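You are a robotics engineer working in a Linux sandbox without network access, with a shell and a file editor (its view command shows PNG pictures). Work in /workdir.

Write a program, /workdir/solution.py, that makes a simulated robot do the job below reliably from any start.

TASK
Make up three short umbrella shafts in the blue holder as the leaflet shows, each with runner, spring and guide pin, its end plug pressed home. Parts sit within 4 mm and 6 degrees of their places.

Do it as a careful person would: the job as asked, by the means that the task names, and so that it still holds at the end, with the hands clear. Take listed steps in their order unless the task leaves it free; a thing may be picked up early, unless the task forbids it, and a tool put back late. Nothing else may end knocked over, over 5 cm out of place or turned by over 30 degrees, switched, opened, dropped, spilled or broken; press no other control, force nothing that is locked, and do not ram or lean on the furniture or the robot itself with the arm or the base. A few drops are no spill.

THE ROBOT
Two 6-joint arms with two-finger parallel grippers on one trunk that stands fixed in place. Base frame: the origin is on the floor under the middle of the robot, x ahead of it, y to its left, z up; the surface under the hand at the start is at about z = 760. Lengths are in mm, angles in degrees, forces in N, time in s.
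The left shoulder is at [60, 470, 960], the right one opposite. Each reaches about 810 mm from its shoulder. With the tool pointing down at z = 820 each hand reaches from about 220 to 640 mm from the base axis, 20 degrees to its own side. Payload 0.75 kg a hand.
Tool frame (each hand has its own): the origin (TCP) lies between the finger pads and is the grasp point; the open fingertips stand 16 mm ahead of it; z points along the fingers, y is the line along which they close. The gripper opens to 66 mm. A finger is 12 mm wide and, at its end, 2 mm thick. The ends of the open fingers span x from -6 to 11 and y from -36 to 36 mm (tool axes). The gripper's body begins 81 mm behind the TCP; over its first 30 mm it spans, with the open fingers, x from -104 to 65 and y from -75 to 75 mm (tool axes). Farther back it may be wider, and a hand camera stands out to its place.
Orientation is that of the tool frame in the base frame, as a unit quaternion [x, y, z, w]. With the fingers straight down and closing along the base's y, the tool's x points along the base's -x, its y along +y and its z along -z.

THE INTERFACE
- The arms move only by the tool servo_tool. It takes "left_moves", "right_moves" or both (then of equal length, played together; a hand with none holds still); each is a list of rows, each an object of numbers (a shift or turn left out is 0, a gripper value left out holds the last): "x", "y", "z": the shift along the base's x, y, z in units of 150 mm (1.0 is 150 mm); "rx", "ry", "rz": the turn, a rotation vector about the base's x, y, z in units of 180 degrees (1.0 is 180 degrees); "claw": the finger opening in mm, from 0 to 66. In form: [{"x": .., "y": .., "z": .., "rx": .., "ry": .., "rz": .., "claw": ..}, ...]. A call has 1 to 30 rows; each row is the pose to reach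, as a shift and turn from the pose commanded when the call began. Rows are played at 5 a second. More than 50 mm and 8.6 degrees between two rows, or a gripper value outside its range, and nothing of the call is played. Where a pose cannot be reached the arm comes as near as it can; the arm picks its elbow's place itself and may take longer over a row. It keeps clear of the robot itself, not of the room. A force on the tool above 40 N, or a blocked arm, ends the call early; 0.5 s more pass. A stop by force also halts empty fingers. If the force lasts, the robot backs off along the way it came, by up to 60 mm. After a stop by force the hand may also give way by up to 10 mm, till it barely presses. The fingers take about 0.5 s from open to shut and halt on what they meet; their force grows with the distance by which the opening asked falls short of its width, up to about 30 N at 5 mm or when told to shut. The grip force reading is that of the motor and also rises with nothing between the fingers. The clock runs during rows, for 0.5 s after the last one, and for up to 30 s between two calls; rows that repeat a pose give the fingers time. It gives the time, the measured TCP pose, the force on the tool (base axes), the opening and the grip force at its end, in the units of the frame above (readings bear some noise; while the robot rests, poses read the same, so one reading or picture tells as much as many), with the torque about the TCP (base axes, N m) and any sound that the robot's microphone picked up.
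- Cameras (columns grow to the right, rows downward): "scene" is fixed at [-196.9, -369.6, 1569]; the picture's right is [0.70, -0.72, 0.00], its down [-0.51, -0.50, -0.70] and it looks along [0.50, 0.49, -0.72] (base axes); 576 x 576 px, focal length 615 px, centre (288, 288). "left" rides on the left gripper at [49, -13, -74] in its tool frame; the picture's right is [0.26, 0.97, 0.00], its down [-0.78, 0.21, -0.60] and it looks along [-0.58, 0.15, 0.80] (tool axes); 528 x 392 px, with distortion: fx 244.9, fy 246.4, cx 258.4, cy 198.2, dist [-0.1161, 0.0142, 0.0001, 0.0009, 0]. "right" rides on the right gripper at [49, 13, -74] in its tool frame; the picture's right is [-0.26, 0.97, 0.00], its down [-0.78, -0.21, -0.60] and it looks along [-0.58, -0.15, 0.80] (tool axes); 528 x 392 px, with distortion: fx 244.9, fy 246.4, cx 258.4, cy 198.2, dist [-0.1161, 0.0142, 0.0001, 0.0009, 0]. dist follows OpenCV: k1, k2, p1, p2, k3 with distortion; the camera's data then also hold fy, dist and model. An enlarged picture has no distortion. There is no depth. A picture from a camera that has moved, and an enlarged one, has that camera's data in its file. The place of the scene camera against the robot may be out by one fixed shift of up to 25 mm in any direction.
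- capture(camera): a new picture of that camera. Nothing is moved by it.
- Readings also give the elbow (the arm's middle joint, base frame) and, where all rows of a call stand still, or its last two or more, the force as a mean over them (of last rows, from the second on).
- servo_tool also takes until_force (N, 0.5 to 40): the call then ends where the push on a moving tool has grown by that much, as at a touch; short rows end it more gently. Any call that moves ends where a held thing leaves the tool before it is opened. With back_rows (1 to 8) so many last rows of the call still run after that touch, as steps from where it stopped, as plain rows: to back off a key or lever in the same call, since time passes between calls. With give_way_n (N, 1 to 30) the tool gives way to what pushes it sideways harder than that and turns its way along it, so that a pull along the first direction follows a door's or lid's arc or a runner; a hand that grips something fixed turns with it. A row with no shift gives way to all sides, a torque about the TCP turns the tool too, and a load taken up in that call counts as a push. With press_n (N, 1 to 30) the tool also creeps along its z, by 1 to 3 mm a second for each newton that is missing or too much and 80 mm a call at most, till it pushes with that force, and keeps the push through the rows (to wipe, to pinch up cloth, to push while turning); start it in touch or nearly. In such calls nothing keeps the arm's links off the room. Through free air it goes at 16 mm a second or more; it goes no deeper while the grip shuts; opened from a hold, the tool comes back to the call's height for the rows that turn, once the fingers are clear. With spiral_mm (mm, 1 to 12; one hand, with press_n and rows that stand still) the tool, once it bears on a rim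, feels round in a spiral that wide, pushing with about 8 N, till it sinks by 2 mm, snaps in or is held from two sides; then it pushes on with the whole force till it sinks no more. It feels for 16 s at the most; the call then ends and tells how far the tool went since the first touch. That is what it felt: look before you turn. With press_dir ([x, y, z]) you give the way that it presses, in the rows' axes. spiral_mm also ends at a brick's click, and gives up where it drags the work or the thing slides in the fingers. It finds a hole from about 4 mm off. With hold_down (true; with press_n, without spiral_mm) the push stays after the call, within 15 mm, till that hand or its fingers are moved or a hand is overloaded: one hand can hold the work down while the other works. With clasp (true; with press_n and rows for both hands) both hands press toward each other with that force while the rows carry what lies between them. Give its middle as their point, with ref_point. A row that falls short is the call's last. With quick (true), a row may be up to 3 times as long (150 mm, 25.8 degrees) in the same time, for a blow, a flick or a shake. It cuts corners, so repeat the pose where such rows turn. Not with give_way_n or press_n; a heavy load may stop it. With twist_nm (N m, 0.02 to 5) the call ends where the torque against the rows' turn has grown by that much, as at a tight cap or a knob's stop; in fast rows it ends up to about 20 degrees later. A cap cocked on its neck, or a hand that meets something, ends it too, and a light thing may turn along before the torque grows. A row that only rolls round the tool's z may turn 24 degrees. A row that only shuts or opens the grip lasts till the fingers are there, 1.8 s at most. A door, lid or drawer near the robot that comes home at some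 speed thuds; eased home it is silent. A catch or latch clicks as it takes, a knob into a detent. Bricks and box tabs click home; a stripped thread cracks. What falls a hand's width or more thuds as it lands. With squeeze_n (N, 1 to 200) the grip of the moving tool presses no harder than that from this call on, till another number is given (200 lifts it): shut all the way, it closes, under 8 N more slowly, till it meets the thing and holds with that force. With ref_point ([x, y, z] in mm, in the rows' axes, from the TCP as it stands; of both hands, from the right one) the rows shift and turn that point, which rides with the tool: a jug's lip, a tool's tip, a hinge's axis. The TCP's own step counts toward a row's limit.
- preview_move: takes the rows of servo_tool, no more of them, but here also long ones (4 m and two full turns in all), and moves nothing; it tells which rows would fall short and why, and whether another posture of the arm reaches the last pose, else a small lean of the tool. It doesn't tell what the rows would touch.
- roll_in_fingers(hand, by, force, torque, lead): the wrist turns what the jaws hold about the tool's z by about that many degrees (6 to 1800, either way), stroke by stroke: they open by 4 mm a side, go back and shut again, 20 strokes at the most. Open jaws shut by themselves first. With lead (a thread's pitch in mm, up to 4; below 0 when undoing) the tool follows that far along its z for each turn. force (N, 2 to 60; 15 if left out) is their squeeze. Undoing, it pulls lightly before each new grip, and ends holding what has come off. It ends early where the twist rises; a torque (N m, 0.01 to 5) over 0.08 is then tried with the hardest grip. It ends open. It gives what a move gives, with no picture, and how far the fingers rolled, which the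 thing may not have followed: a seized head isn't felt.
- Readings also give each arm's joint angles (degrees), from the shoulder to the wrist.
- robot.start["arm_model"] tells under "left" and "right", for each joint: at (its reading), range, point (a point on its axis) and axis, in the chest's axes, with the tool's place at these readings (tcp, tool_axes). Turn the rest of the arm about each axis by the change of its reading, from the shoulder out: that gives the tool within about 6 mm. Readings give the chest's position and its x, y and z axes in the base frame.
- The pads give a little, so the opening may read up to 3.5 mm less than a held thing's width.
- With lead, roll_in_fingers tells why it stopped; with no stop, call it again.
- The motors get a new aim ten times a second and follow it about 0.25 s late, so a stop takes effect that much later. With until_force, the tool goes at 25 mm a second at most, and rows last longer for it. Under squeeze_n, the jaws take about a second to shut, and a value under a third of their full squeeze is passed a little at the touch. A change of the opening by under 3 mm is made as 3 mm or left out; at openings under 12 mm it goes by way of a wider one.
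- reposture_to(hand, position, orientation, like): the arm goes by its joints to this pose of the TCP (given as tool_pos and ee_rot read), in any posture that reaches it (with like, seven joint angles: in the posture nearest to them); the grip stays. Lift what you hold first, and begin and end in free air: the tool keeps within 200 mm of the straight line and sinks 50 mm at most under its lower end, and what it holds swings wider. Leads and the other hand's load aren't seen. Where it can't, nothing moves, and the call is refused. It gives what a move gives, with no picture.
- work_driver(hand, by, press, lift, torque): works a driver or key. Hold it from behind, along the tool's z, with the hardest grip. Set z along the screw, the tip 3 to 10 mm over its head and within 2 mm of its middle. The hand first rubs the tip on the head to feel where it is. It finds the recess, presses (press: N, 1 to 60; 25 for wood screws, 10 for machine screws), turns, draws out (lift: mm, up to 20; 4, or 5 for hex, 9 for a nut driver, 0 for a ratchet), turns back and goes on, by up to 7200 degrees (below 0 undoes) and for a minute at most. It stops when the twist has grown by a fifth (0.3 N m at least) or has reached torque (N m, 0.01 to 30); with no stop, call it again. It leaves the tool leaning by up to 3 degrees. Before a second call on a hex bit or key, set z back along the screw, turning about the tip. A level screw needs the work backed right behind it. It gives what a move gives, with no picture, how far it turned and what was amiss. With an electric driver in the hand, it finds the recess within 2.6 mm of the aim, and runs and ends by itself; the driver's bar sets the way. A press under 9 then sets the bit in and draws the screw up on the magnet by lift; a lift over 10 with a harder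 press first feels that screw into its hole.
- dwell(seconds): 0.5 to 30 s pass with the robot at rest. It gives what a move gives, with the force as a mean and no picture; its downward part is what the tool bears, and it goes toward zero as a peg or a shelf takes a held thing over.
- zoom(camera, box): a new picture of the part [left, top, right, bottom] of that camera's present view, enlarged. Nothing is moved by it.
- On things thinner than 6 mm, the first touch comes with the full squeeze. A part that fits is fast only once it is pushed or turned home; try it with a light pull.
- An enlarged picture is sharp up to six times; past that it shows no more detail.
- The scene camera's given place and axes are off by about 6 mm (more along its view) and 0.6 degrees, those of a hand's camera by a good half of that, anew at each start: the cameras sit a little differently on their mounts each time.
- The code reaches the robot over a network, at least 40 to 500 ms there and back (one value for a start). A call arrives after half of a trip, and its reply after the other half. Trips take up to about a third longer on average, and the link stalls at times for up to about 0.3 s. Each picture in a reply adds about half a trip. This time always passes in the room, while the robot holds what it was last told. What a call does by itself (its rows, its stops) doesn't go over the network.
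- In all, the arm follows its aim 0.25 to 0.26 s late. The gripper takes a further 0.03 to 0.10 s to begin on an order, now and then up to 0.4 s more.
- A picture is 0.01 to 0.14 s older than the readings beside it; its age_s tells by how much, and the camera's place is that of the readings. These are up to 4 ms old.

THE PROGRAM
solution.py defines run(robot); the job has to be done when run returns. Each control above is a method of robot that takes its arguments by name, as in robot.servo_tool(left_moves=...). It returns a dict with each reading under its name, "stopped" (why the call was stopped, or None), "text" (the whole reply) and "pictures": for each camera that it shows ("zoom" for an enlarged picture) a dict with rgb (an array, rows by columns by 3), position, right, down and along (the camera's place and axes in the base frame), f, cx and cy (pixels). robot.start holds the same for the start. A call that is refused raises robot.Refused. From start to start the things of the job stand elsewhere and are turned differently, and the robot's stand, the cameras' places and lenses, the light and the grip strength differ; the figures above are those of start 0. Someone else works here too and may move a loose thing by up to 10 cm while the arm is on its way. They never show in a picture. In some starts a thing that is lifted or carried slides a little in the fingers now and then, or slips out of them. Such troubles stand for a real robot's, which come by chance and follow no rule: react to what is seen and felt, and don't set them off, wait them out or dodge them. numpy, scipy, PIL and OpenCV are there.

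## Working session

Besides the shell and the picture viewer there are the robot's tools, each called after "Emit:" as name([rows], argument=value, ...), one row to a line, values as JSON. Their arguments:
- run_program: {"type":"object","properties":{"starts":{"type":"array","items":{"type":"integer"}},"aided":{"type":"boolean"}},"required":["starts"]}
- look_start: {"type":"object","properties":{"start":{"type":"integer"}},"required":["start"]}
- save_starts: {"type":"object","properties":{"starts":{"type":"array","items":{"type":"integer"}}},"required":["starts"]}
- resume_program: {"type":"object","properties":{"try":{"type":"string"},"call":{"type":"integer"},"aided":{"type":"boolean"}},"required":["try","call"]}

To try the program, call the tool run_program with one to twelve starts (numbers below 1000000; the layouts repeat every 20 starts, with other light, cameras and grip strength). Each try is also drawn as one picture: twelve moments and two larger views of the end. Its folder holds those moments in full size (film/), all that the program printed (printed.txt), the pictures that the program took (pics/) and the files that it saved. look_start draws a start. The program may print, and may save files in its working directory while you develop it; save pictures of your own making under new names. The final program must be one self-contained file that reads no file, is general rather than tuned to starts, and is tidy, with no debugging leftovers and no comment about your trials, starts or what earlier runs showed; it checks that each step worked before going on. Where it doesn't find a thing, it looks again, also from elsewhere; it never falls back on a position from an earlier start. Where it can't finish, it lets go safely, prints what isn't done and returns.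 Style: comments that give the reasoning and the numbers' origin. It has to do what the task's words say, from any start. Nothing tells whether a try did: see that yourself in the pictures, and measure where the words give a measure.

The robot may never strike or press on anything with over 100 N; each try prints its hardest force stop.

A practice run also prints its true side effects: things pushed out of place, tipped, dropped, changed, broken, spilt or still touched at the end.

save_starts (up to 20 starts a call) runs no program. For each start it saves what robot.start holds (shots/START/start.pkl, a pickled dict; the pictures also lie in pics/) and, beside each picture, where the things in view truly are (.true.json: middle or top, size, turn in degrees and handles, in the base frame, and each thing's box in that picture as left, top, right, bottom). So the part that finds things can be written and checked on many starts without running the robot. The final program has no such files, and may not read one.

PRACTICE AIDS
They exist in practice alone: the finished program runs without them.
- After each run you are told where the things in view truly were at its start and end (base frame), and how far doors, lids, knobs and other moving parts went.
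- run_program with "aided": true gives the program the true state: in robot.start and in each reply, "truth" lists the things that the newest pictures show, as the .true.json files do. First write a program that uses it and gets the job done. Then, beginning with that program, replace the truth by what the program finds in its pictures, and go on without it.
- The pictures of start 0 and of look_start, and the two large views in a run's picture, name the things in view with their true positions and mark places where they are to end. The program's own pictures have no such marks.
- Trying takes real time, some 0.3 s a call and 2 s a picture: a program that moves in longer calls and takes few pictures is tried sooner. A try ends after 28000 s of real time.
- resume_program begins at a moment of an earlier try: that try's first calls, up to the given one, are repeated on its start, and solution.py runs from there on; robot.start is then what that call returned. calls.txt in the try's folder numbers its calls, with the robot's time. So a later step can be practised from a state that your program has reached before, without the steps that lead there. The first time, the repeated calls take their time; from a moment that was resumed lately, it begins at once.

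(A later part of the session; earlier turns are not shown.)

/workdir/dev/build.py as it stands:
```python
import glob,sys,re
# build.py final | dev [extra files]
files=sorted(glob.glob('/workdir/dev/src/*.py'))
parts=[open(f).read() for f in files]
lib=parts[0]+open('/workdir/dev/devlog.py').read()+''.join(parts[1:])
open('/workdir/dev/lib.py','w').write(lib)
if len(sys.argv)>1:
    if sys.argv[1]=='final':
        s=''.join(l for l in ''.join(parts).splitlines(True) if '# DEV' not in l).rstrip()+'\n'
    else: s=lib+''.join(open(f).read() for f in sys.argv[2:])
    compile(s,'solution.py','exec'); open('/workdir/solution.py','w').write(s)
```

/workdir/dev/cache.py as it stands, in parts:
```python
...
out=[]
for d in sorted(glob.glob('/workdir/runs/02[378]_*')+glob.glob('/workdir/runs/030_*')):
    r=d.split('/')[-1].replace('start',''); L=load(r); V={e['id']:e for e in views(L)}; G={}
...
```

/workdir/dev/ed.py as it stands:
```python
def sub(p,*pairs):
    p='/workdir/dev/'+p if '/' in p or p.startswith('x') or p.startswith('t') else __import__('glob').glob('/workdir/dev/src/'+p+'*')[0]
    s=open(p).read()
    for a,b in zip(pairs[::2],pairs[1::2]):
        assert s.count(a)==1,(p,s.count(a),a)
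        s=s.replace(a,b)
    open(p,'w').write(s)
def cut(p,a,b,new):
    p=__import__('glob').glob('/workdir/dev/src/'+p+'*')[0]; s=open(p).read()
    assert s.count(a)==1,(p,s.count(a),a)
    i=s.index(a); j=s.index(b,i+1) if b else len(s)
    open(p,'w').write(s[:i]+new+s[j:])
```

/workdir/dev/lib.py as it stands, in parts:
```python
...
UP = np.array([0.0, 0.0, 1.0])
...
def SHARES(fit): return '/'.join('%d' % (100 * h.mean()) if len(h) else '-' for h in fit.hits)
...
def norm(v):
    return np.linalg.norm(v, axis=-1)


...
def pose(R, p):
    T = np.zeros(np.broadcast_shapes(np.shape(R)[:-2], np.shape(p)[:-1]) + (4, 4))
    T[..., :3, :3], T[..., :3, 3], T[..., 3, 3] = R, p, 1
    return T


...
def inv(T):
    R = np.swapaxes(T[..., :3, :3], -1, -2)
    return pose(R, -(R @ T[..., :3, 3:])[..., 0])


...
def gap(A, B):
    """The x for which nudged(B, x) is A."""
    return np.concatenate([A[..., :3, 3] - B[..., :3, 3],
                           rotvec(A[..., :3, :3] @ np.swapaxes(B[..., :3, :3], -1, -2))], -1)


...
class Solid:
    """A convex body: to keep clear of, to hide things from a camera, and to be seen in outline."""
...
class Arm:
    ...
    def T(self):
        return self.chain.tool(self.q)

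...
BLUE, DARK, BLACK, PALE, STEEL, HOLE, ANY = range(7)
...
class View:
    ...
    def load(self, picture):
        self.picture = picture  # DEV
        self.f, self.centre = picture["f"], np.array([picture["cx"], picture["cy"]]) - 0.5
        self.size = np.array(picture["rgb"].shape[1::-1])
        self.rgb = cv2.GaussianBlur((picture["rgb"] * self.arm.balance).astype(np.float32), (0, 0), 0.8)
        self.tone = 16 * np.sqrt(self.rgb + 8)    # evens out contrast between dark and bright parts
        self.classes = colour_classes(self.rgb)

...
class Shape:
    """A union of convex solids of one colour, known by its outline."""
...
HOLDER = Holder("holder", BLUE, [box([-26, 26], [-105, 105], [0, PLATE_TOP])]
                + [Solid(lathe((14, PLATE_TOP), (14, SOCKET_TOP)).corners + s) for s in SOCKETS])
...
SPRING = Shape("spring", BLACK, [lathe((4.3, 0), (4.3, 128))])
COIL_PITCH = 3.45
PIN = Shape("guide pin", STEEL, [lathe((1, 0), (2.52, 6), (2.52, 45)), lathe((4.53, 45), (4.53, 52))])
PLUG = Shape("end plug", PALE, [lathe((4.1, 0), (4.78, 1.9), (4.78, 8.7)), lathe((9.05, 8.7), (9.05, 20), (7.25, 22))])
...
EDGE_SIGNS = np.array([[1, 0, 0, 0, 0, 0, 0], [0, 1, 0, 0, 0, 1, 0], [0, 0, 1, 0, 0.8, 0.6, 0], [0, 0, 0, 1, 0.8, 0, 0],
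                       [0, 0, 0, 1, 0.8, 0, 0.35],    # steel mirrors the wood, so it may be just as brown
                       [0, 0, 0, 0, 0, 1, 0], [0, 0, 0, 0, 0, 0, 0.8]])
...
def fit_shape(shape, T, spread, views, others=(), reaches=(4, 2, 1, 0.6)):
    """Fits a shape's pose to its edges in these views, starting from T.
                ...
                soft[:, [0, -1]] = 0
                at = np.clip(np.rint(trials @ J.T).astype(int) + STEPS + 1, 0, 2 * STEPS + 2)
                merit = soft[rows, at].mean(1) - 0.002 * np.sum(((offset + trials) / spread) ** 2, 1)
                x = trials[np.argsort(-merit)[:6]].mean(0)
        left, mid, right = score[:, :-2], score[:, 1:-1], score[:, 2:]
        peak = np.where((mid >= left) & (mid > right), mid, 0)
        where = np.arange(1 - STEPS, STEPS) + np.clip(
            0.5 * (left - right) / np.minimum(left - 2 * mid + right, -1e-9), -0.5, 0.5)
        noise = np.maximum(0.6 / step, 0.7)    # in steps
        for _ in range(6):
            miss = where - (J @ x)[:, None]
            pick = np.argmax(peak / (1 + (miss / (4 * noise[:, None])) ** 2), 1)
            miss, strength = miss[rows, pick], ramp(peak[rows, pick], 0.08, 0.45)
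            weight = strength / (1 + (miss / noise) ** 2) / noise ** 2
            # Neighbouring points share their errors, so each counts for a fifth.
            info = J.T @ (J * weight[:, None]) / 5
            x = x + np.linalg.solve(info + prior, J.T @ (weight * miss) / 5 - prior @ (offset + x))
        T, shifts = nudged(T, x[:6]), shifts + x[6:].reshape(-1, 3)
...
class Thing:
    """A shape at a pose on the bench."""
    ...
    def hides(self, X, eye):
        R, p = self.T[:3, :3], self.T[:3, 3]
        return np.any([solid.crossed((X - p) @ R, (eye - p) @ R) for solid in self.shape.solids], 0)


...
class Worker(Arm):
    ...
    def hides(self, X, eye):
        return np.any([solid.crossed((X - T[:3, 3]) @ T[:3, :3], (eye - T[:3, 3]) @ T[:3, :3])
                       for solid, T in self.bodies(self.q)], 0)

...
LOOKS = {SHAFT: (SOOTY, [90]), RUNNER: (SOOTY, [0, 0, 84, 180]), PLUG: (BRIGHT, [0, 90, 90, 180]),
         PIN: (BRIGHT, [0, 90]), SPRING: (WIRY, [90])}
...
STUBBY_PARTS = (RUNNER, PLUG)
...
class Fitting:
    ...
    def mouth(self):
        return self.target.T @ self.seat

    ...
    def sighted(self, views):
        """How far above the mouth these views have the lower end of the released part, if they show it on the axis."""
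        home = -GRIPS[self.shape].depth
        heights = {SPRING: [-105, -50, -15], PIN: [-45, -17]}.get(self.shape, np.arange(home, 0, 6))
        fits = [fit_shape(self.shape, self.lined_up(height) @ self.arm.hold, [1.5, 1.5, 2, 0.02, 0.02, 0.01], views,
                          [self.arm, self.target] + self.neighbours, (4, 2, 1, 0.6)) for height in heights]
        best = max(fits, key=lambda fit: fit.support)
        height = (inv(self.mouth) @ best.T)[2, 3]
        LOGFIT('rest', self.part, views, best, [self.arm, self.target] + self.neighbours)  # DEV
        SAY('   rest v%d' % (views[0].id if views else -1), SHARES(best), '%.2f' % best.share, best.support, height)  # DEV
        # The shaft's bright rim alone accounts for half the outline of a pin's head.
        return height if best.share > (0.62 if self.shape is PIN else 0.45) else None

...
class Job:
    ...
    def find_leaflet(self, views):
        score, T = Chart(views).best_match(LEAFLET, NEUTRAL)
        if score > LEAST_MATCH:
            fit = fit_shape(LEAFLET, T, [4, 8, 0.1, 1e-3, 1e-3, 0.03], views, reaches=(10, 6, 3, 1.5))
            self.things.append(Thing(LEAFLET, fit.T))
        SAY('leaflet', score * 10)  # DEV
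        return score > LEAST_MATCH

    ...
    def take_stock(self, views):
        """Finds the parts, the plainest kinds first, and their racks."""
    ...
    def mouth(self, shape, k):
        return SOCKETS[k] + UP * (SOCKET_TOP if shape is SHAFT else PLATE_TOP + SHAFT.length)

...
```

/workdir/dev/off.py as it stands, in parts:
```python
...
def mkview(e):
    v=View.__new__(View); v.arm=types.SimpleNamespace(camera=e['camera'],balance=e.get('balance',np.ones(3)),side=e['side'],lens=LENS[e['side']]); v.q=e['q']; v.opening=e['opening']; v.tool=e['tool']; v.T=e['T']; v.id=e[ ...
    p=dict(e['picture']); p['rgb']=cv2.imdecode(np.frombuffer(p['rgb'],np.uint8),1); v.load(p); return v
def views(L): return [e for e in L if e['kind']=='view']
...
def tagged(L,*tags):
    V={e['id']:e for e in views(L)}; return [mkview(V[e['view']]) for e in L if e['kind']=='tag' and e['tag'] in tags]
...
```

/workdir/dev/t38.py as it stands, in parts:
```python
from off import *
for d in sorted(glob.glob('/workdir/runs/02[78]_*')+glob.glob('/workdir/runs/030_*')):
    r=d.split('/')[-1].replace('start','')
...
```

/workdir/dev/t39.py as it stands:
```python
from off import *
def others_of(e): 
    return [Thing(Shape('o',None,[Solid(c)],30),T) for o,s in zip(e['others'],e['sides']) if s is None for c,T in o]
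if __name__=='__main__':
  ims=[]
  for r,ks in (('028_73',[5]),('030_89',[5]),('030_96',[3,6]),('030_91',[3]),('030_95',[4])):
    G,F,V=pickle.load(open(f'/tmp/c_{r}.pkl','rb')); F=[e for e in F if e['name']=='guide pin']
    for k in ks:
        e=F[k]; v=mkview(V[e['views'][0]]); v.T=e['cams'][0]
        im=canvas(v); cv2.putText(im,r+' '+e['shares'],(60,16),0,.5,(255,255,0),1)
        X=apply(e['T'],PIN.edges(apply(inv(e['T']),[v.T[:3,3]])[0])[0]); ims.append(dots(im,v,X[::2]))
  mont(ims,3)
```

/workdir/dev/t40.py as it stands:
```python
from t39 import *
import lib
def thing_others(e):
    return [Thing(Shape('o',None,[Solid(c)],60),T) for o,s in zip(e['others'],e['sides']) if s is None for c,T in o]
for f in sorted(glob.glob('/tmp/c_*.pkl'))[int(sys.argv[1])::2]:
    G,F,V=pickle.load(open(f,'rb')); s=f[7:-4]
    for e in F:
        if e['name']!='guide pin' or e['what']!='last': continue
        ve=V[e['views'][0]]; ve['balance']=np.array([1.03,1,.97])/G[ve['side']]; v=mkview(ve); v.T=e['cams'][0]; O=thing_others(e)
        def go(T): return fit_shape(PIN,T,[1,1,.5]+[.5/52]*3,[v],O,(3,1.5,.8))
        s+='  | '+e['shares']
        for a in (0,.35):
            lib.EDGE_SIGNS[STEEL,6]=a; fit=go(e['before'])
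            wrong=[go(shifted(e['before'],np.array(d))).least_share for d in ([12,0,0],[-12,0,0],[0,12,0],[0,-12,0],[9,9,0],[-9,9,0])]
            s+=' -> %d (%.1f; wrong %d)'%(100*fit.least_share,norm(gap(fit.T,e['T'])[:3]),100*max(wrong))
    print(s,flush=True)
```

View /tmp/a.png

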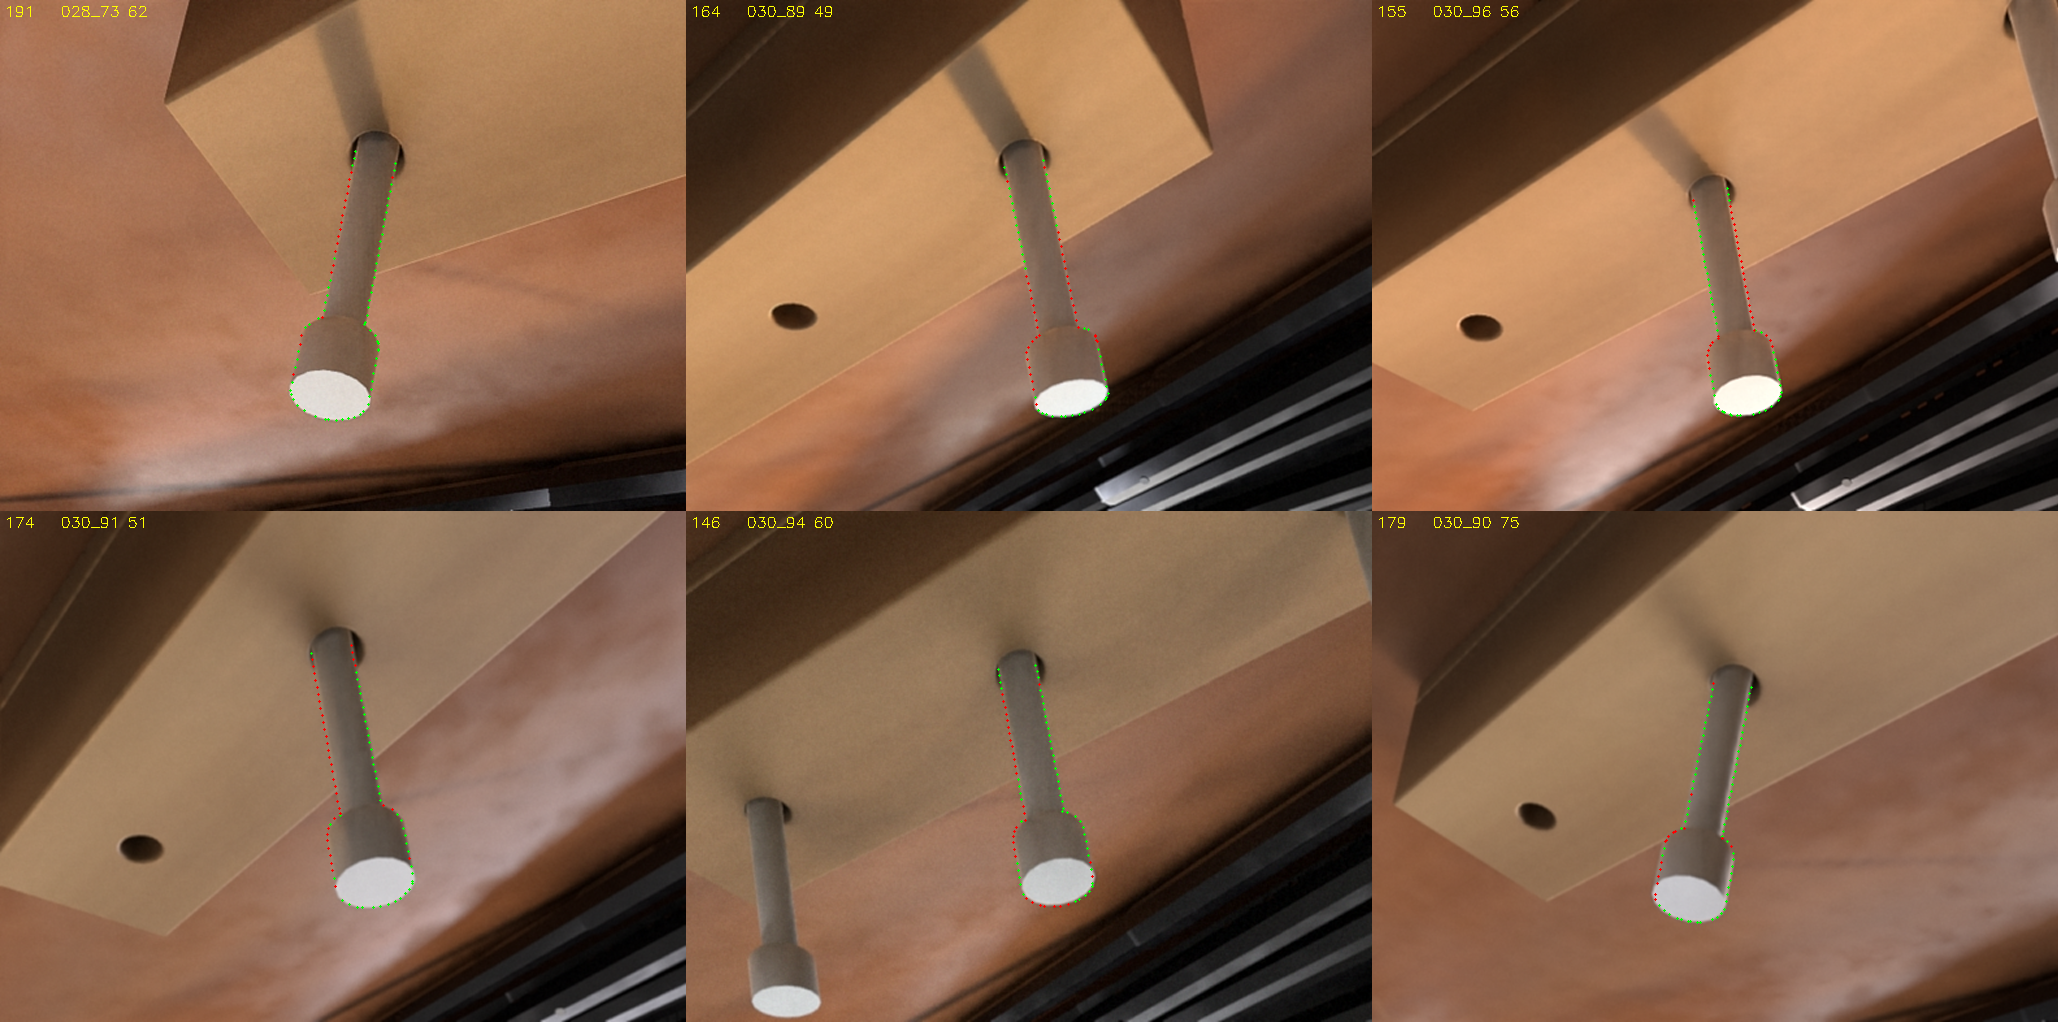

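```bash
cd /workdir/dev; python3 - <<'E'
from ed import *
sub('35','''        noise = np.maximum(0.6 / step, 0.7)    # in steps
''','''        # In steps. An edge is good to 0.6 px, but shiny steel fades into its background over 0.2 mm.
        noise = np.maximum(0.6 / step, np.maximum(0.7, 0.2 * norm(J[:, :3]) * (shape.colour == STEEL)))
''')
E
sed -i 's/for a in (0,.35)/for a in (.35,)/' t40.py
python3 t40.py 0 > /tmp/o0 & sleep 3; python3 t40.py 1 >/tmp/o1; wait; cat /tmp/o0 /tmp/o1 | sort | grep '|'
```

```text
027_60  | 100 -> 100 (0.1; wrong 23)  | 100 -> 100 (0.1; wrong 15)  | 76 -> 87 (0.3; wrong 11)
027_61  | 100 -> 100 (0.1; wrong 22)  | 99 -> 99 (0.1; wrong 11)  | 98 -> 98 (0.1; wrong 28)
027_62  | 84 -> 98 (0.2; wrong 24)  | 93 -> 98 (0.0; wrong 15)  | 86 -> 95 (0.0; wrong 23)
027_63  | 99 -> 99 (0.1; wrong 31)  | 96 -> 99 (0.1; wrong 12)  | 98 -> 98 (0.1; wrong 26)
027_66  | 93 -> 94 (0.1; wrong 16)  | 92 -> 97 (0.1; wrong 30)  | 93 -> 95 (0.1; wrong 30)
027_67  | 100 -> 100 (0.2; wrong 21)  | 100 -> 100 (0.0; wrong 13)  | 93 -> 97 (0.0; wrong 38)
027_70  | 57 -> 86 (0.2; wrong 7)  | 78 -> 93 (0.2; wrong 19)  | 86 -> 95 (0.1; wrong 33)
027_77  | 98 -> 98 (0.2; wrong 25)  | 96 -> 100 (0.1; wrong 25)  | 98 -> 100 (0.1; wrong 24)
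028_64  | 93 -> 98 (0.3; wrong 10)  | 92 -> 97 (0.1; wrong 11)  | 93 -> 96 (0.3; wrong 32)
028_65  | 98 -> 100 (0.0; wrong 24)  | 100 -> 100 (0.1; wrong 21)  | 90 -> 88 (0.2; wrong 35)
028_68  | 100 -> 100 (0.1; wrong 17)  | 100 -> 100 (0.1; wrong 21)  | 95 -> 99 (0.0; wrong 28)
028_69  | 96 -> 100 (0.1; wrong 23)  | 88 -> 89 (0.4; wrong 21)  | 99 -> 99 (0.1; wrong 27)
028_71  | 97 -> 100 (0.0; wrong 18)  | 76 -> 86 (0.2; wrong 8)  | 91 -> 92 (0.3; wrong 25)
028_72  | 100 -> 100 (0.1; wrong 24)  | 100 -> 100 (0.1; wrong 18)  | 98 -> 99 (0.2; wrong 39)
028_73  | 87 -> 97 (0.3; wrong 52)  | 51 -> 74 (0.1; wrong 46)  | 38 -> 71 (0.1; wrong 17)
028_76  | 100 -> 100 (0.1; wrong 16)  | 86 -> 94 (0.1; wrong 14)  | 83 -> 93 (0.1; wrong 44)
028_78  | 70 -> 87 (0.1; wrong 19)  | 63 -> 82 (0.2; wrong 12)  | 94 -> 96 (0.1; wrong 45)
028_79  | 98 -> 100 (0.1; wrong 18)  | 100 -> 100 (0.1; wrong 22)  | 80 -> 100 (0.2; wrong 36)
030_81  | 98 -> 98 (0.1; wrong 33)  | 98 -> 98 (0.1; wrong 11)  | 97 -> 97 (0.1; wrong 21)
030_83  | 98 -> 100 (0.0; wrong 13)  | 100 -> 100 (0.2; wrong 26)  | 97 -> 100 (0.0; wrong 12)
030_85  | 100 -> 100 (0.1; wrong 16)  | 100 -> 100 (0.1; wrong 17)  | 84 -> 100 (0.1; wrong 24)
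030_89  | 98 -> 100 (0.1; wrong 23)  | 88 -> 100 (0.2; wrong 18)  | 38 -> 63 (0.1; wrong 21)
030_90  | 100 -> 100 (0.0; wrong 14)  | 92 -> 94 (0.2; wrong 19)  | 76 -> 85 (0.1; wrong 18)
030_91  | 91 -> 100 (0.1; wrong 17)  | 50 -> 70 (0.1; wrong 20)  | 65 -> 83 (0.3; wrong 15)
030_92  | 100 -> 100 (0.1; wrong 35)  | 99 -> 99 (0.1; wrong 29)  | 100 -> 100 (0.1; wrong 14)
030_94  | 57 -> 94 (0.3; wrong 13)  | 69 -> 85 (0.2; wrong 16)  | 75 -> 95 (0.4; wrong 42)
030_95  | 79 -> 97 (0.2; wrong 19)  | 68 -> 98 (0.1; wrong 12)  | 72 -> 98 (0.2; wrong 11)
030_96  | 96 -> 100 (0.1; wrong 23)  | 34 -> 78 (0.2; wrong 22)  | 34 -> 75 (0.3; wrong 21)  | 32 -> 73 (0.3; wrong 17)  | 30 -> 68 (0.3; wrong 21)  | 30 -> 72 (0.3; wrong 22)  | 31 -> 74 (0.2; wrong 20)
030_97  | 98 -> 100 (0.1; wrong 22)  | 98 -> 100 (0.1; wrong 20)  | 100 -> 100 (0.1; wrong 14)
030_99  | 100 -> 100 (0.0; wrong 18)  | 84 -> 96 (0.1; wrong 13)  | 93 -> 99 (0.1; wrong 45)
```

```bash
cd /workdir/dev; cat > t42.py <<'E'
from t39 import *
import lib
for d in sorted(glob.glob('/workdir/runs/02[78]_*')+glob.glob('/workdir/runs/030_*'))[int(sys.argv[1])::2]:
    r=d.split('/')[-1].replace('start',''); L=load(r); V={e['id']:e for e in views(L)}; G=pickle.load(open(f'/tmp/c_{r}.pkl','rb'))[0]; s=r; H=[]; keep=[]
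    for e in L:
        if e['kind']!='fit': continue
        if e['what']=='target': mouth=e['T']@pose(np.eye(3),150*UP)
        if e['name']!='guide pin' or e['what'] not in('rest','held'): continue
        vs=[]
        for i,c in zip(e['views'],e['cams']):
            ve=V[i]; ve['balance']=np.array([1.03,1,.97])/G[ve['side']]; v=mkview(ve); v.T=c; vs.append(v)
        keep.append((e,mouth,[V[i] for i in e['views']]))
        O=[Thing(Shape('o',None,[Solid(c)],60),T) for o,sd in zip(e['others'],e['sides']) for c,T in o if sd is None]
        for o,sd in zip(e['others'],e['sides']):
            if sd:
                th=[Thing(Shape('o',None,[Solid(c)],60),T) for c,T in o]; a=[v.arm for v in vs if v.arm.side==sd][0]
                a.hides=lambda X,eye,th=th: np.any([t.hides(X,eye) for t in th],0); O.append(a)
        if e['what']=='rest':
            best=max([fit_shape(PIN,mouth@pose(np.eye(3),h*UP),[1.5,1.5,2,.02,.02,.01],vs,O,(4,2,1,.6)) for h in (-45,-17)],key=lambda f:f.support)
            s+=' | rest %d@%.0f -> %d@%.0f (%s)'%(100*e['share'],(inv(mouth)@e['T'])[2,3],100*best.share,(inv(mouth)@best.T)[2,3],SHARES(best))
        else:
            f=fit_shape(PIN,e['T'],[2.5]*3+[.045,.045,.01],vs,O,(4,2,1,.6)); H.append((e['share'],f.share,norm(gap(f.T,e['T'])[:2])))
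    pickle.dump(keep,open(f'/tmp/p_{r}.pkl','wb'))
    if H: H=np.array(H); print(s,'held min',H[:,:2].min(0),'moved max %.2f'%H[:,2].max(),flush=True)
E
python3 t42.py 0 > /tmp/o0 & sleep 3; python3 t42.py 1 >/tmp/o1; wait; cat /tmp/o0 /tmp/o1 | sort
```

```text
027_60 | rest 22@-46 -> 39@-47 (51/26) | rest 18@-45 -> 35@-17 (32/38) | rest 16@-45 -> 29@-45 (12/42) held min [0.84 0.87] moved max 0.43
027_61 | rest 27@-45 -> 37@-45 (45/28) | rest 90@-44 -> 98@-44 (100/96) | rest 20@-45 -> 43@-45 (39/48) | rest 13@-45 -> 35@-16 (28/41) held min [0.78 0.86] moved max 0.62
027_62 | rest 9@-42 -> 22@-41 (27/18) | rest 23@-46 -> 35@-47 (56/15) | rest 31@-48 -> 41@-48 (24/58) held min [0.79 0.81] moved max 0.23
027_63 | rest 17@-46 -> 26@-46 (43/10) | rest 36@-47 -> 70@-48 (66/73) | rest 29@-45 -> 44@-45 (57/31) held min [0.8  0.84] moved max 0.30
027_66 | rest 30@-46 -> 43@-46 (64/22) | rest 10@-45 -> 22@-45 (36/10) | rest 12@-46 -> 29@-47 (30/28) held min [0.71 0.73] moved max 0.26
027_67 | rest 30@-43 -> 39@-44 (55/23) | rest 31@-46 -> 56@-47 (56/55) | rest 21@-44 -> 32@-44 (30/34) held min [0.77 0.83] moved max 0.25
027_70 | rest 3@-46 -> 23@-46 (33/14) | rest 24@-46 -> 35@-46 (20/50) | rest 21@-44 -> 33@-44 (20/48) held min [0.75 0.73] moved max 0.16
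027_77 | rest 28@-48 -> 45@-48 (51/37) | rest 32@-47 -> 46@-46 (50/41) | rest 13@-42 -> 29@-43 (21/36) held min [0.66 0.8 ] moved max 0.36
028_64 | rest 25@-46 -> 31@-46 (41/22) | rest 18@-43 -> 31@-45 (26/36) | rest 39@-45 -> 50@-45 (58/42) held min [0.77 0.76] moved max 0.13
028_65 | rest 21@-45 -> 39@-45 (57/14) | rest 21@-45 -> 34@-46 (57/11) | rest 14@-45 -> 31@-45 (27/35) held min [0.77 0.79] moved max 0.25
028_68 | rest 28@-45 -> 44@-45 (62/27) | rest 15@-45 -> 21@-45 (31/12) | rest 16@-46 -> 32@-18 (18/45) held min [0.86 0.87] moved max 0.37
028_69 | rest 25@-43 -> 30@-43 (51/12) | rest 40@-45 -> 39@-45 (42/35) | rest 19@-46 -> 41@-44 (43/39) held min [0.74 0.71] moved max 1.43
028_71 | rest 25@-47 -> 37@-47 (50/25) | rest 18@-45 -> 28@-43 (23/34) | rest 21@-46 -> 28@-46 (50/5) held min [0.77 0.87] moved max 0.36
028_72 | rest 22@-46 -> 38@-45 (56/13) | rest 33@-47 -> 45@-47 (52/39) | rest 11@-46 -> 27@-46 (36/18) held min [0.86 0.87] moved max 0.38
028_73 | rest 95@-44 -> 99@-44 (99/100) | rest 15@-45 -> 35@-45 (40/31) | rest 8@-45 -> 28@-45 (30/26) | rest 26@-17 -> 35@-45 (28/41) held min [0.87 0.88] moved max 0.27
028_76 | rest 30@-47 -> 43@-47 (60/26) | rest 19@-44 -> 31@-44 (27/34) | rest 13@-46 -> 22@-45 (31/12) held min [0.76 0.81] moved max 0.40
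028_78 | rest 15@-45 -> 27@-45 (40/9) | rest 21@-46 -> 36@-45 (28/45) | rest 15@-44 -> 23@-44 (31/14) held min [0.66 0.7 ] moved max 0.21
028_79 | rest 23@-44 -> 31@-46 (58/5) | rest 33@-49 -> 48@-48 (57/40) | rest 19@-45 -> 34@-45 (27/43) held min [0.7  0.79] moved max 0.32
030_81 | rest 21@-46 -> 28@-46 (46/10) | rest 26@-19 -> 37@-19 (31/44) | rest 24@-46 -> 61@-49 (60/64) held min [0.84 0.86] moved max 0.24
030_83 | rest 15@-46 -> 26@-46 (40/12) | rest 30@-44 -> 49@-48 (67/33) | rest 15@-45 -> 38@-46 (41/36) held min [0.82 0.89] moved max 0.25
030_85 | rest 13@-46 -> 21@-42 (36/13) | rest 31@-46 -> 45@-46 (58/32) | rest 16@-45 -> 26@-45 (25/27) held min [0.64 0.84] moved max 0.44
030_89 | rest 26@-45 -> 26@-46 (41/11) | rest 24@-46 -> 38@-46 (41/35) | rest 28@-44 -> 43@-44 (41/46) held min [0.76 0.84] moved max 0.47
030_90 | rest 33@-46 -> 49@-47 (68/30) | rest 22@-46 -> 31@-45 (7/50) | rest 7@-46 -> 24@-46 (17/31) held min [0.74 0.85] moved max 0.21
030_91 | rest 20@-47 -> 35@-47 (35/36) | rest 23@-47 -> 30@-17 (22/38) | rest 7@-45 -> 10@-45 (15/5) held min [0.72 0.84] moved max 0.25
030_92 | rest 16@-45 -> 22@-45 (37/6) | rest 22@-45 -> 36@-45 (43/26) | rest 27@-45 -> 51@-46 (65/39) held min [0.89 0.91] moved max 0.17
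030_94 | rest 23@-47 -> 28@-47 (39/18) | rest 16@-43 -> 29@-45 (14/43) | rest 21@-44 -> 19@-44 (18/19) held min [0.7  0.81] moved max 0.20
030_95 | rest 16@-46 -> 28@-46 (41/16) | rest 30@-48 -> 42@-45 (47/37) | rest 92@-44 -> 99@-44 (100/99) | rest 14@-46 -> 38@-45 (31/45) held min [0.57 0.78] moved max 0.37
030_96 | rest 31@-48 -> 47@-48 (69/27) held min [0.76 0.89] moved max 0.15
030_97 | rest 31@-46 -> 37@-47 (57/16) | rest 36@-48 -> 45@-48 (70/20) | rest 18@-46 -> 38@-48 (34/43) held min [0.85 0.86] moved max 0.27
030_99 | rest 22@-46 -> 33@-46 (52/13) | rest 26@-46 -> 36@-18 (30/41) | rest 16@-45 -> 34@-19 (21/47) held min [0.83 0.84] moved max 0.37
```

```bash
cd /workdir/dev; cat > t43.py <<'E'
from t39 import *
import lib
a=float(sys.argv[1]); lib.EDGE_SIGNS[STEEL,6]=a; R=[]
for f in sorted(glob.glob('/tmp/p_*.pkl')):
    for e,mouth,VV in pickle.load(open(f,'rb')):
        if e['what']!='rest': continue
        vs=[]
        for ve,c in zip(VV,e['cams']): v=mkview(ve); v.T=c; vs.append(v)
        O=[Thing(Shape('o',None,[Solid(c)],60),T) for o,sd in zip(e['others'],e['sides']) for c,T in o if sd is None]
        for o,sd in zip(e['others'],e['sides']):
            if sd:
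                th=[Thing(Shape('o',None,[Solid(c)],60),T) for c,T in o]; ar=[v.arm for v in vs if v.arm.side==sd][0]
                ar.hides=lambda X,eye,th=th: np.any([t.hides(X,eye) for t in th],0); O.append(ar)
        best=max([fit_shape(PIN,mouth@pose(np.eye(3),h*UP),[1.5,1.5,2,.02,.02,.01],vs,O,(4,2,1,.6)) for h in (-45,-17)],key=lambda f:f.support)
        R.append((round(best.share,2),round(e['share'],2),SHARES(best),f[7:-4]))
print(a,[(float(x),float(y),z,w) for x,y,z,w in sorted(R)[-9:]])
S=[]
for f in sorted(glob.glob('/tmp/c_*.pkl')):
    G,F,V=pickle.load(open(f,'rb'))
    for e in F:
        if e['name']!='guide pin' or e['what']!='last' or e['share']>.8: continue
        ve=V[e['views'][0]]; ve['balance']=np.array([1.03,1,.97])/G[ve['side']]; v=mkview(ve); v.T=e['cams'][0]
        S.append(fit_shape(PIN,e['before'],[1,1,.5]+[.5/52]*3,[v],others_of(e),(3,1.5,.8)).share)
print(np.sort(S)[:12])
E
python3 t43.py 0 > /tmp/o0 & sleep 3; python3 t43.py .18 >/tmp/o1; wait; cat /tmp/o0 /tmp/o1
```

```text
0.0 [(0.42, 0.33, '60/22', '028_79'), (0.43, 0.33, '53/31', '030_90'), (0.47, 0.39, '58/35', '028_64'), (0.5, 0.16, '78/26', '030_94'), (0.51, 0.25, '62/37', '030_81'), (0.57, 0.37, '68/46', '027_63'), (0.98, 0.91, '100/96', '027_61'), (1.0, 0.93, '100/99', '030_95'), (1.0, 0.96, '99/100', '028_73')]
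[0.48 0.52 0.57 0.58 0.58 0.6  0.64 0.68 0.7  0.71 0.82 0.84]
0.18 [(0.42, 0.36, '65/18', '030_97'), (0.43, 0.32, '64/23', '030_96'), (0.44, 0.33, '55/31', '030_90'), (0.45, 0.33, '58/28', '028_79'), (0.51, 0.39, '58/42', '028_64'), (0.55, 0.37, '66/46', '027_63'), (0.98, 0.91, '100/96', '027_61'), (1.0, 0.93, '100/99', '030_95'), (1.0, 0.96, '99/100', '028_73')]
[0.55 0.59 0.6  0.61 0.62 0.63 0.69 0.7  0.71 0.72 0.82 0.84]
```

```bash
cd /workdir/dev; python3 - <<'E'
from ed import *
sub('35','0.8, 0, 0.35],    #','0.8, 0, 0.2],    #')
sub('60','(0.62 if self.shape is PIN','(0.72 if self.shape is PIN')
E
cat > t44.py <<'E'
from off import *
import lib; lib.SAY=lambda *a:0
for d in sorted(glob.glob('/workdir/runs/02[78]_*')+glob.glob('/workdir/runs/030_*'))[::-1][int(sys.argv[1])::2]:
    r=d.split('/')[-1].replace('start',''); G,F,_=pickle.load(open(f'/tmp/c_{r}.pkl','rb')); L=[]
    if len(G)<2: continue
    for e in load(r):
        if e['kind']=='state': break
        if e['kind']=='view': e['balance']=np.array([1.03,1,.97])/G[e['side']]
        L.append(e)
    vs=tagged(L,'survey'); job=Job.__new__(Job); job.things=[Thing(HOLDER,np.eye(4))]
    ok=job.find_leaflet(vs); job.take_stock(vs); s=r+' leaflet %d blocks %d'%(ok,sum(t.shape.name=='block' for t in job.things))
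    for sh in LOOKS:
        good=[Thing(sh,e['T']) for e in F if e['name']==sh.name and e['share']>.4]+[Thing(sh,T) for e in L if e['kind']=='found' and e['name']==sh.name and sh in STUBBY_PARTS for _,T in e['found']]
        s+=' | '+sh.name[-5:]
        for t in job.things:
            if t.shape is sh: s+=' %d/%d:%.0f'%(100*t.merit[0],100*t.merit[1],min([norm(t.middle-g.middle) if sh is SPRING else norm(t.T[:3,3]-g.T[:3,3]) for g in good]+[999]))
    print(s,flush=True)
E
(timeout 560 python3 t44.py 0 > /tmp/o0 & sleep 3; timeout 560 python3 t44.py 1 >/tmp/o1; wait); cat /tmp/o0 /tmp/o1 | sort
```

```text
027_60 leaflet 1 blocks 2 | shaft 72/79:0 64/84:0 64/77:2 | unner 79/96:0 76/96:0 73/96:0 |  plug 78/92:1 79/79:0 74/37:16 | e pin 81/64:1 81/65:2 82/60:1 | pring 67/52:1 66/53:4 69/41:3
027_61 leaflet 1 blocks 2 | shaft 73/84:1 53/83:1 51/76:0 | unner 79/95:0 77/90:0 75/95:0 |  plug 77/87:0 71/87:1 63/88:0 | e pin 73/72:0 73/65:1 71/69:2 | pring 71/50:1 69/54:2 68/56:2
027_62 leaflet 1 blocks 2 | shaft 70/83:1 67/80:1 64/82:1 | unner 74/95:0 71/96:0 72/94:0 |  plug 80/91:25 75/86:0 59/90:0 | e pin 81/66:0 80/56:1 71/60:2 | pring 67/74:1 63/74:0 57/77:1
027_63 leaflet 1 blocks 2 | shaft 63/89:1 64/78:1 59/81:1 | unner 78/94:0 69/97:0 68/92:0 |  plug 77/93:0 81/82:10 74/91:8 | e pin 72/63:1 71/62:2 69/56:16 | pring 71/52:2 71/48:2 73/39:2
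027_66 leaflet 1 blocks 2 | shaft 68/78:2 67/78:1 64/78:2 | unner 78/99:0 77/96:0 71/91:0 |  plug 75/86:0 72/88:2 69/82:0 | e pin 83/64:2 79/64:1 80/59:2 | pring 69/65:2 68/55:1 66/57:2
027_67 leaflet 1 blocks 2 | shaft 62/81:1 61/81:2 62/77:0 | unner 81/96:0 81/95:0 80/92:0 |  plug 81/91:18 80/89:0 78/88:0 | e pin 78/65:15 71/69:1 71/60:2 | pring 73/69:1 71/67:2 75/57:3
027_70 leaflet 1 blocks 2 | shaft 72/87:0 58/90:1 58/80:1 | unner 79/98:0 77/95:0 75/98:0 |  plug 78/88:24 72/87:0 60/74:0 | e pin 81/62:2 80/60:1 78/59:2 | pring 67/56:1 66/50:3 64/52:3
027_77 leaflet 1 blocks 2 | shaft 70/89:2 70/84:1 63/84:2 | unner 75/95:0 78/87:0 74/92:0 |  plug 80/85:0 71/83:0 50/63:6 | e pin 74/70:2 73/71:2 71/66:1 | pring 73/63:2 72/60:2 70/58:3
028_64 leaflet 1 blocks 2 | shaft 69/77:2 63/80:0 59/73:0 | unner 73/94:0 68/97:0 71/90:0 |  plug 79/88:0 79/85:2 74/85:0 | e pin 84/65:1 79/67:0 57/57:8 | pring 71/61:2 68/52:2 68/50:2
028_65 leaflet 1 blocks 2 | shaft 66/66:1 59/76:1 58/69:0 | unner 73/96:0 75/89:0 73/89:0 |  plug 81/92:1 80/87:0 76/63:10 | e pin 70/72:4 74/64:1 71/65:1 | pring 65/61:3 64/55:2 63/57:3
028_68 leaflet 1 blocks 2 | shaft 64/87:1 63/76:1 55/82:1 | unner 78/97:0 78/98:0 77/96:0 |  plug 76/81:1 70/91:0 70/85:0 | e pin 78/64:1 77/65:3 77/63:1 | pring 68/73:1 71/68:1 68/64:1
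028_69 leaflet 1 blocks 2 | shaft 71/86:1 72/82:2 70/77:1 | unner 77/88:0 72/91:0 68/89:0 |  plug 86/84:0 74/94:1 79/54:19 | e pin 70/68:0 70/64:1 67/59:1 | pring 71/69:1 72/65:2 72/63:1
028_71 leaflet 1 blocks 2 | shaft 69/81:0 70/78:0 66/78:0 | unner 77/91:0 73/88:0 68/84:0 |  plug 81/87:0 80/84:0 72/52:26 | e pin 79/60:1 77/61:1 77/60:2 | pring 55/32:1 52/36:1 51/29:1
028_72 leaflet 1 blocks 2 | shaft 69/87:2 69/84:2 61/80:2 | unner 75/95:0 74/90:0 72/93:0 |  plug 77/93:0 69/90:0 70/68:8 | e pin 69/63:1 69/62:1 71/56:2 | pring 71/67:1 70/67:1 71/54:2
028_73 leaflet 1 blocks 2 | shaft 61/86:1 50/84:1 50/83:1 | unner 75/91:0 71/94:0 68/93:0 |  plug 79/89:1 76/89:0 66/83:0 | e pin 75/65:0 76/59:1 76/58:1 | pring 65/67:1 66/55:2 63/57:2
028_76 leaflet 1 blocks 2 | shaft 53/85:2 49/77:1 41/55:3 | unner 79/93:0 78/93:0 76/90:0 |  plug 80/96:22 79/84:1 80/46:15 | e pin 73/70:2 73/66:2 73/67:1 | pring 74/58:1 72/61:1 72/54:1
028_78 leaflet 1 blocks 2 | shaft 58/84:1 54/83:1 53/74:2 | unner 79/98:0 79/97:0 77/94:0 |  plug 76/81:0 70/89:0 71/81:2 | e pin 83/65:0 79/65:2 82/60:2 | pring 63/51:2 64/47:1 64/45:1
028_79 leaflet 1 blocks 2 | shaft 47/86:3 43/77:2 43/63:7 | unner 77/94:0 79/89:0 77/90:0 |  plug 83/90:1 74/88:0 70/92:0 | e pin 72/64:1 73/62:0 70/56:2 | pring 68/42:1 62/44:1 60/40:1
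030_81 leaflet 1 blocks 2 | shaft 72/82:2 67/86:1 64/84:1 | unner 76/98:0 74/96:0 71/92:0 |  plug 72/91:0 69/90:0 58/82:0 | e pin 78/72:1 80/65:1 77/67:3 | pring 67/60:1 68/56:1 68/50:1
030_83 leaflet 1 blocks 2 | shaft 66/79:2 62/87:1 65/79:1 | unner 82/93:0 78/96:0 78/95:0 |  plug 81/92:0 79/87:0 69/84:0 | e pin 73/69:1 72/65:0 70/61:0 | pring 74/48:2 72/48:2 71/50:2
030_85 leaflet 1 blocks 2 | shaft 66/81:1 61/77:1 50/81:1 | unner 76/94:0 75/94:0 73/97:0 |  plug 77/86:1 78/85:1 78/64:23 | e pin 77/66:3 73/68:0 70/62:1 | pring 56/67:1 50/68:1 48/69:0
030_89 leaflet 1 blocks 2 | shaft 62/82:1 58/85:2 55/87:1 | unner 77/96:0 78/93:0 76/89:0 |  plug 84/90:0 81/90:0 74/51:16 | e pin 67/65:2 64/68:2 62/57:4 | pring 58/38:2 59/32:1 57/35:2
030_90 leaflet 1 blocks 2 | shaft 69/86:1 65/86:1 57/76:0 | unner 78/98:0 79/97:0 74/97:0 |  plug 79/93:0 73/86:0 70/77:0 | e pin 76/70:1 75/69:1 75/68:2 | pring 72/65:2 69/66:0 61/61:1
030_91 leaflet 1 blocks 2 | shaft 59/83:1 60/77:1 59/79:0 | unner 79/95:0 71/89:0 67/79:0 |  plug 84/89:0 80/87:1 73/85:0 | e pin 73/65:1 72/61:1 69/65:2 | pring 58/36:2 61/30:2 58/32:4
030_92 leaflet 1 blocks 2 | shaft 65/88:1 66/84:1 52/65:7 | unner 78/96:0 77/97:0 75/93:0 |  plug 77/80:0 74/85:0 70/88:0 | e pin 77/72:1 78/69:1 74/62:1 | pring 71/63:1 68/63:2 67/53:1
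030_94 leaflet 1 blocks 2 | shaft 71/93:0 56/90:1 62/76:0 | unner 82/98:0 81/94:0 79/97:0 |  plug 82/88:2 77/83:0 75/81:0 | e pin 69/66:4 70/63:2 70/59:0 | pring 68/40:1 66/43:2 66/35:2
030_95 leaflet 1 blocks 2 | shaft 69/79:0 62/83:1 48/79:1 | unner 77/95:0 75/92:1 71/88:0 |  plug 77/84:3 61/85:0 69/44:19 | e pin 80/64:0 80/62:1 80/61:1 | pring 63/40:1 60/30:2 56/34:1
030_96 leaflet 1 blocks 2 | shaft 64/87:1 70/73:2 54/87:1 | unner 80/95:0 74/92:0 69/91:0 |  plug 84/93:28 83/93:0 83/86:0 | e pin 69/63:1 67/64:46 65/63:1 | pring 65/64:2 59/66:1 60/56:1
030_97 leaflet 1 blocks 2 | shaft 57/81:2 57/78:1 55/82:2 | unner 72/92:0 66/91:0 68/80:0 |  plug 76/92:18 70/88:0 60/84:0 | e pin 86/68:1 81/69:2 81/61:1 | pring 65/59:1 65/54:1 63/55:1
030_99 leaflet 1 blocks 2 | shaft 78/86:1 62/86:2 63/83:1 | unner 70/97:0 71/91:0 65/90:0 |  plug 76/87:2 73/89:0 68/91:0 | e pin 72/71:1 72/72:8 74/64:2 | pring 73/70:2 72/69:1 72/69:2
```

```bash
cd /workdir/runs; sed -n 168,200p 030_start95/say.txt | cut -c1-170; echo; grep -n -A62 'present runner 1' 030_start90/say.txt | tail -64 | cut -c1-130
```

```text
870 1701s    led [0.2,-0.9] -35.3 [-4.2,-6.9,-2.8]
874 1706s    rest v281 97/88 0.93 47.2 -44.0
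879 1716s    settled [0.3,0.2] -40.6 aim [0.0,0.0]
880 1718s    poked [-0.0,0.0] -46.6
881 1722s    led [-0.7,-0.2] -44.2 [-3.1,-6.0,-1.8]
885 1726s    rest v283 11/17 0.14 -8.5 -45.5
892 1746s present end plug 0 [-147.2,-116.4,10.0] [-0.0,1.0,0.0] 0.4 right
904 1774s    v288 75/81 45/57 moved [-5.7,0.8,21.8] [-98.3,-141.0] mouth [0.4,0.3] off [-6.0,0.6] 39.8
905 1779s TROUBLE the end plug cannot be fitted as it is held
916 1809s present end plug 0 [-79.8,-129.6,9.8] [0.8,-0.6,-0.0] 1.8 right
927 1836s    v293 77/68 60/93 moved [-0.2,0.2,-0.8] [0.2,-2.2] mouth [0.6,-0.0] off [-0.7,-0.1] 18.4
930 1839s    v295 73/64 36/88 moved [0.6,0.1,0.5] [0.4,0.3] mouth [-0.1,0.0] off [0.1,-0.6] 6.4
932 1842s    settled [0.2,-0.3] 1.6 aim [0.0,0.0]
933 1843s    poked [0.5,-0.3] -5.3
935 1845s    v297 75/77 41/100 moved [-0.4,-0.4,-0.5] [-0.3,-0.0] mouth [-0.0,-0.2] off [0.0,-0.4] -5.9
936 1848s    push 5 [1.0,-0.3] -8.3 [3.8,7.9,3.4] 16.3 
937 1851s    push 10 [1.2,-0.3] -8.4 [2.1,4.0,7.8] 16.3 
938 1854s    push 15 [1.0,0.4] -9.3 [0.0,1.4,10.0] 16.3 snap
939 1858s    push 20 [0.4,1.1] -9.4 [1.8,2.8,13.6] 16.3 snap
944 1863s    rest v299 79/98 0.89 83.2 -8.5
949 1880s present end plug 1 [-156.1,103.7,9.0] [0.6,0.8,-0.0] 1.0 left
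962 1903s    v304 75/71 72/52 moved [-1.0,0.2,-0.5] [0.2,-0.4] mouth [0.1,-0.2] off [-1.6,-0.9] 16.0
965 1906s    v306 81/62 87/58 moved [0.4,-0.1,-0.0] [-0.0,0.4] mouth [-0.2,0.1] off [0.2,-0.8] 5.0
973 1915s    settled [-0.2,-0.3] 2.4 aim [0.0,0.0]
974 1917s    poked [-1.1,0.6] -5.6
976 1918s    v308 70/80 80/65 moved [0.1,-0.2,0.3] [-0.8,-0.1] mouth [-0.2,0.7] off [-0.6,-0.1] -5.3
977 1921s    push 5 [-0.3,0.5] -7.3 [0.5,-0.7,0.9] 16.2 
978 1924s    push 10 [-0.4,-1.0] -7.3 [2.8,-3.0,6.5] 16.2 
979 1926s    push 15 [-0.4,-1.1] -8.7 [-1.1,1.2,8.2] 16.2 snap
980 1929s    push 20 [-0.7,-1.0] -8.7 [2.6,-4.8,13.9] 16.2 snap
985 1934s    rest v310 90/96 0.93 90.0 -8.2
990 1952s present end plug 2 [-140.2,-0.7,18.3] [-0.0,0.0,1.0] 1.8 right
1004 1979s    v315 73/71 57/92 moved [-1.6,0.5,1.1] [-0.0,0.8] mouth [0.2,0.0] off [-0.7,-0.3] 18.3

61-320 858s    rest v98 65/- 0.66 53.9 -101.5
62:327 875s present runner 1 [-78.4,80.6,16.1] [0.0,-0.0,1.0] 0.2 left
63-339 899s    v103 57/71 49/68 moved [1.9,0.1,-1.0] [-0.9,-1.0] mouth [0.9,0.3] off [0.7,-1.2] 16.8
64-342 903s    v105 56/73 62/68 moved [-0.6,-0.5,1.1] [-0.8,-1.6] mouth [-0.1,0.2] off [-0.6,-0.3] 6.8
65-345 906s    settled [0.1,-0.1] 4.0 aim [0.0,0.0]
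66-346 907s    poked [-0.1,0.8] -6.7
67-348 909s    v107 52/90 51/75 moved [-0.1,0.0,0.0] [0.6,0.0] mouth [0.1,0.0] off [-0.2,0.7] -6.7
68-349 910s    slid [0.0,-1.3] -16.6 [2.3,-3.6,-0.9]
69-350 913s    led [3.7,-3.6] -18.2 [-2.1,1.7,6.6]
70-352 916s    settled [0.0,0.1] -16.4 aim [0.0,0.0]
71-353 917s    poked [1.0,-0.1] -18.4
72-361 930s    settled [0.2,0.5] -16.6 aim [-0.6,0.1]
73-362 931s    poked [1.2,-0.7] -18.3
74-377 953s    settled [1.0,1.5] -15.5 aim [-0.4,0.2]
75-378 954s    poked [3.0,-0.1] -18.9
76-393 975s    settled [1.3,1.0] -15.6 aim [-0.3,0.3]
77-394 977s    poked [3.1,-1.2] -18.7
78-409 997s    settled [1.2,2.9] -15.5 aim [-1.1,0.5]
79-410 999s    poked [1.5,0.2] -18.7
80-425 1021s    settled [1.7,0.7] -15.3 aim [-0.1,-0.5]
81-426 1022s    poked [3.4,-2.2] -18.7
82-441 1047s    settled [2.6,2.8] -15.3 aim [-1.3,1.0]
83-442 1048s    poked [2.3,-0.7] -18.6
84-457 1071s    settled [2.2,-0.1] -14.2 aim [0.1,-0.1]
85-458 1073s    poked [5.7,0.1] -18.9
86-473 1096s    settled [1.5,0.1] -15.6 aim [-0.5,0.3]
87-474 1097s    poked [2.8,-0.8] -18.8
88-489 1120s    settled [2.6,0.7] -13.2 aim [0.1,1.3]
89-490 1121s    poked [3.3,0.3] -18.8
90-505 1143s    settled [1.0,1.1] -16.5 aim [-1.6,1.1]
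91-506 1145s    poked [3.2,-0.2] -18.7
92-521 1170s    settled [2.6,0.9] -13.7 aim [-0.4,0.3]
93-522 1172s    poked [4.1,1.9] -18.9
94-537 1192s    settled [1.1,-0.3] -14.8 aim [-0.4,-0.2]
95-538 1194s    poked [3.1,-0.7] -19.0
96-553 1216s    settled [2.5,-0.3] -16.3 aim [0.2,0.1]
97-554 1218s    poked [3.9,-1.3] -19.1
98-569 1239s    settled [2.3,-0.9] -13.8 aim [-0.8,-1.1]
99-570 1241s    poked [2.0,-2.5] -18.0
100-585 1267s    settled [0.8,-1.1] -11.0 aim [-0.5,0.3]
101-586 1268s    poked [1.5,-2.6] -16.5
102-600 1291s    settled [-1.6,-1.2] -9.4 aim [-0.2,0.6]
103-601 1293s    poked [-3.3,-2.4] -18.1
104-616 1317s    settled [-4.1,-1.9] -20.7 aim [-1.2,0.5]
105-617 1318s    poked [-5.6,-4.6] -16.5
106-631 1342s    settled [-2.3,-0.6] -8.1 aim [-0.4,0.4]
107-632 1343s    poked [-3.4,-2.5] -24.0
108-647 1369s    settled [-4.4,-2.8] -18.5 aim [-0.9,-0.2]
109-648 1371s    poked [-5.8,-3.6] -20.4
110-653 1378s    rest v109 81/95 0.84 65.7 -102.6
111-659 1389s present runner 2 [-84.5,-51.8,16.1] [0.0,0.0,1.0] 0.3 left
112-670 1411s    v114 67/71 68/92 moved [1.7,0.4,-1.1] [-1.9,0.7] mouth [0.7,0.2] off [3.0,-0.5] 18.6
113-673 1414s    v116 63/76 60/78 moved [-0.0,0.2,-0.0] [0.2,-1.3] mouth [-0.1,-0.0] off [0.2,0.7] 5.4
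114-674 1415s    settled [0.2,-0.2] 4.0 aim [0.0,0.0]
115-675 1416s    poked [-0.1,0.2] -5.8
116-677 1417s    v118 66/87 54/71 moved [-0.7,-0.5,0.7] [0.7,-1.7] mouth [0.1,0.0] off [-1.2,-0.2] -5.1
117-678 1419s    slid [-0.5,-0.4] -15.4 [-1.3,1.9,-0.9]
118-679 1421s    led [0.4,0.6] -31.6 [-1.2,1.0,-1.5]
119-680 1423s    led [-0.6,-0.4] -47.4 [-0.8,-0.1,-1.8]
120-681 1425s    led [0.4,-0.3] -63.2 [0.0,-0.2,-2.3]
121-682 1427s    led [-0.4,-0.3] -79.1 [1.4,0.0,-2.5]
122-683 1429s    led [0.6,1.3] -95.1 [-0.3,0.5,-1.8]
123-684 1431s    led [0.3,1.2] -100.9 [-1.3,0.9,-0.7]
124-688 1434s    rest v120 77/77 0.78 116.2 -102.0
```

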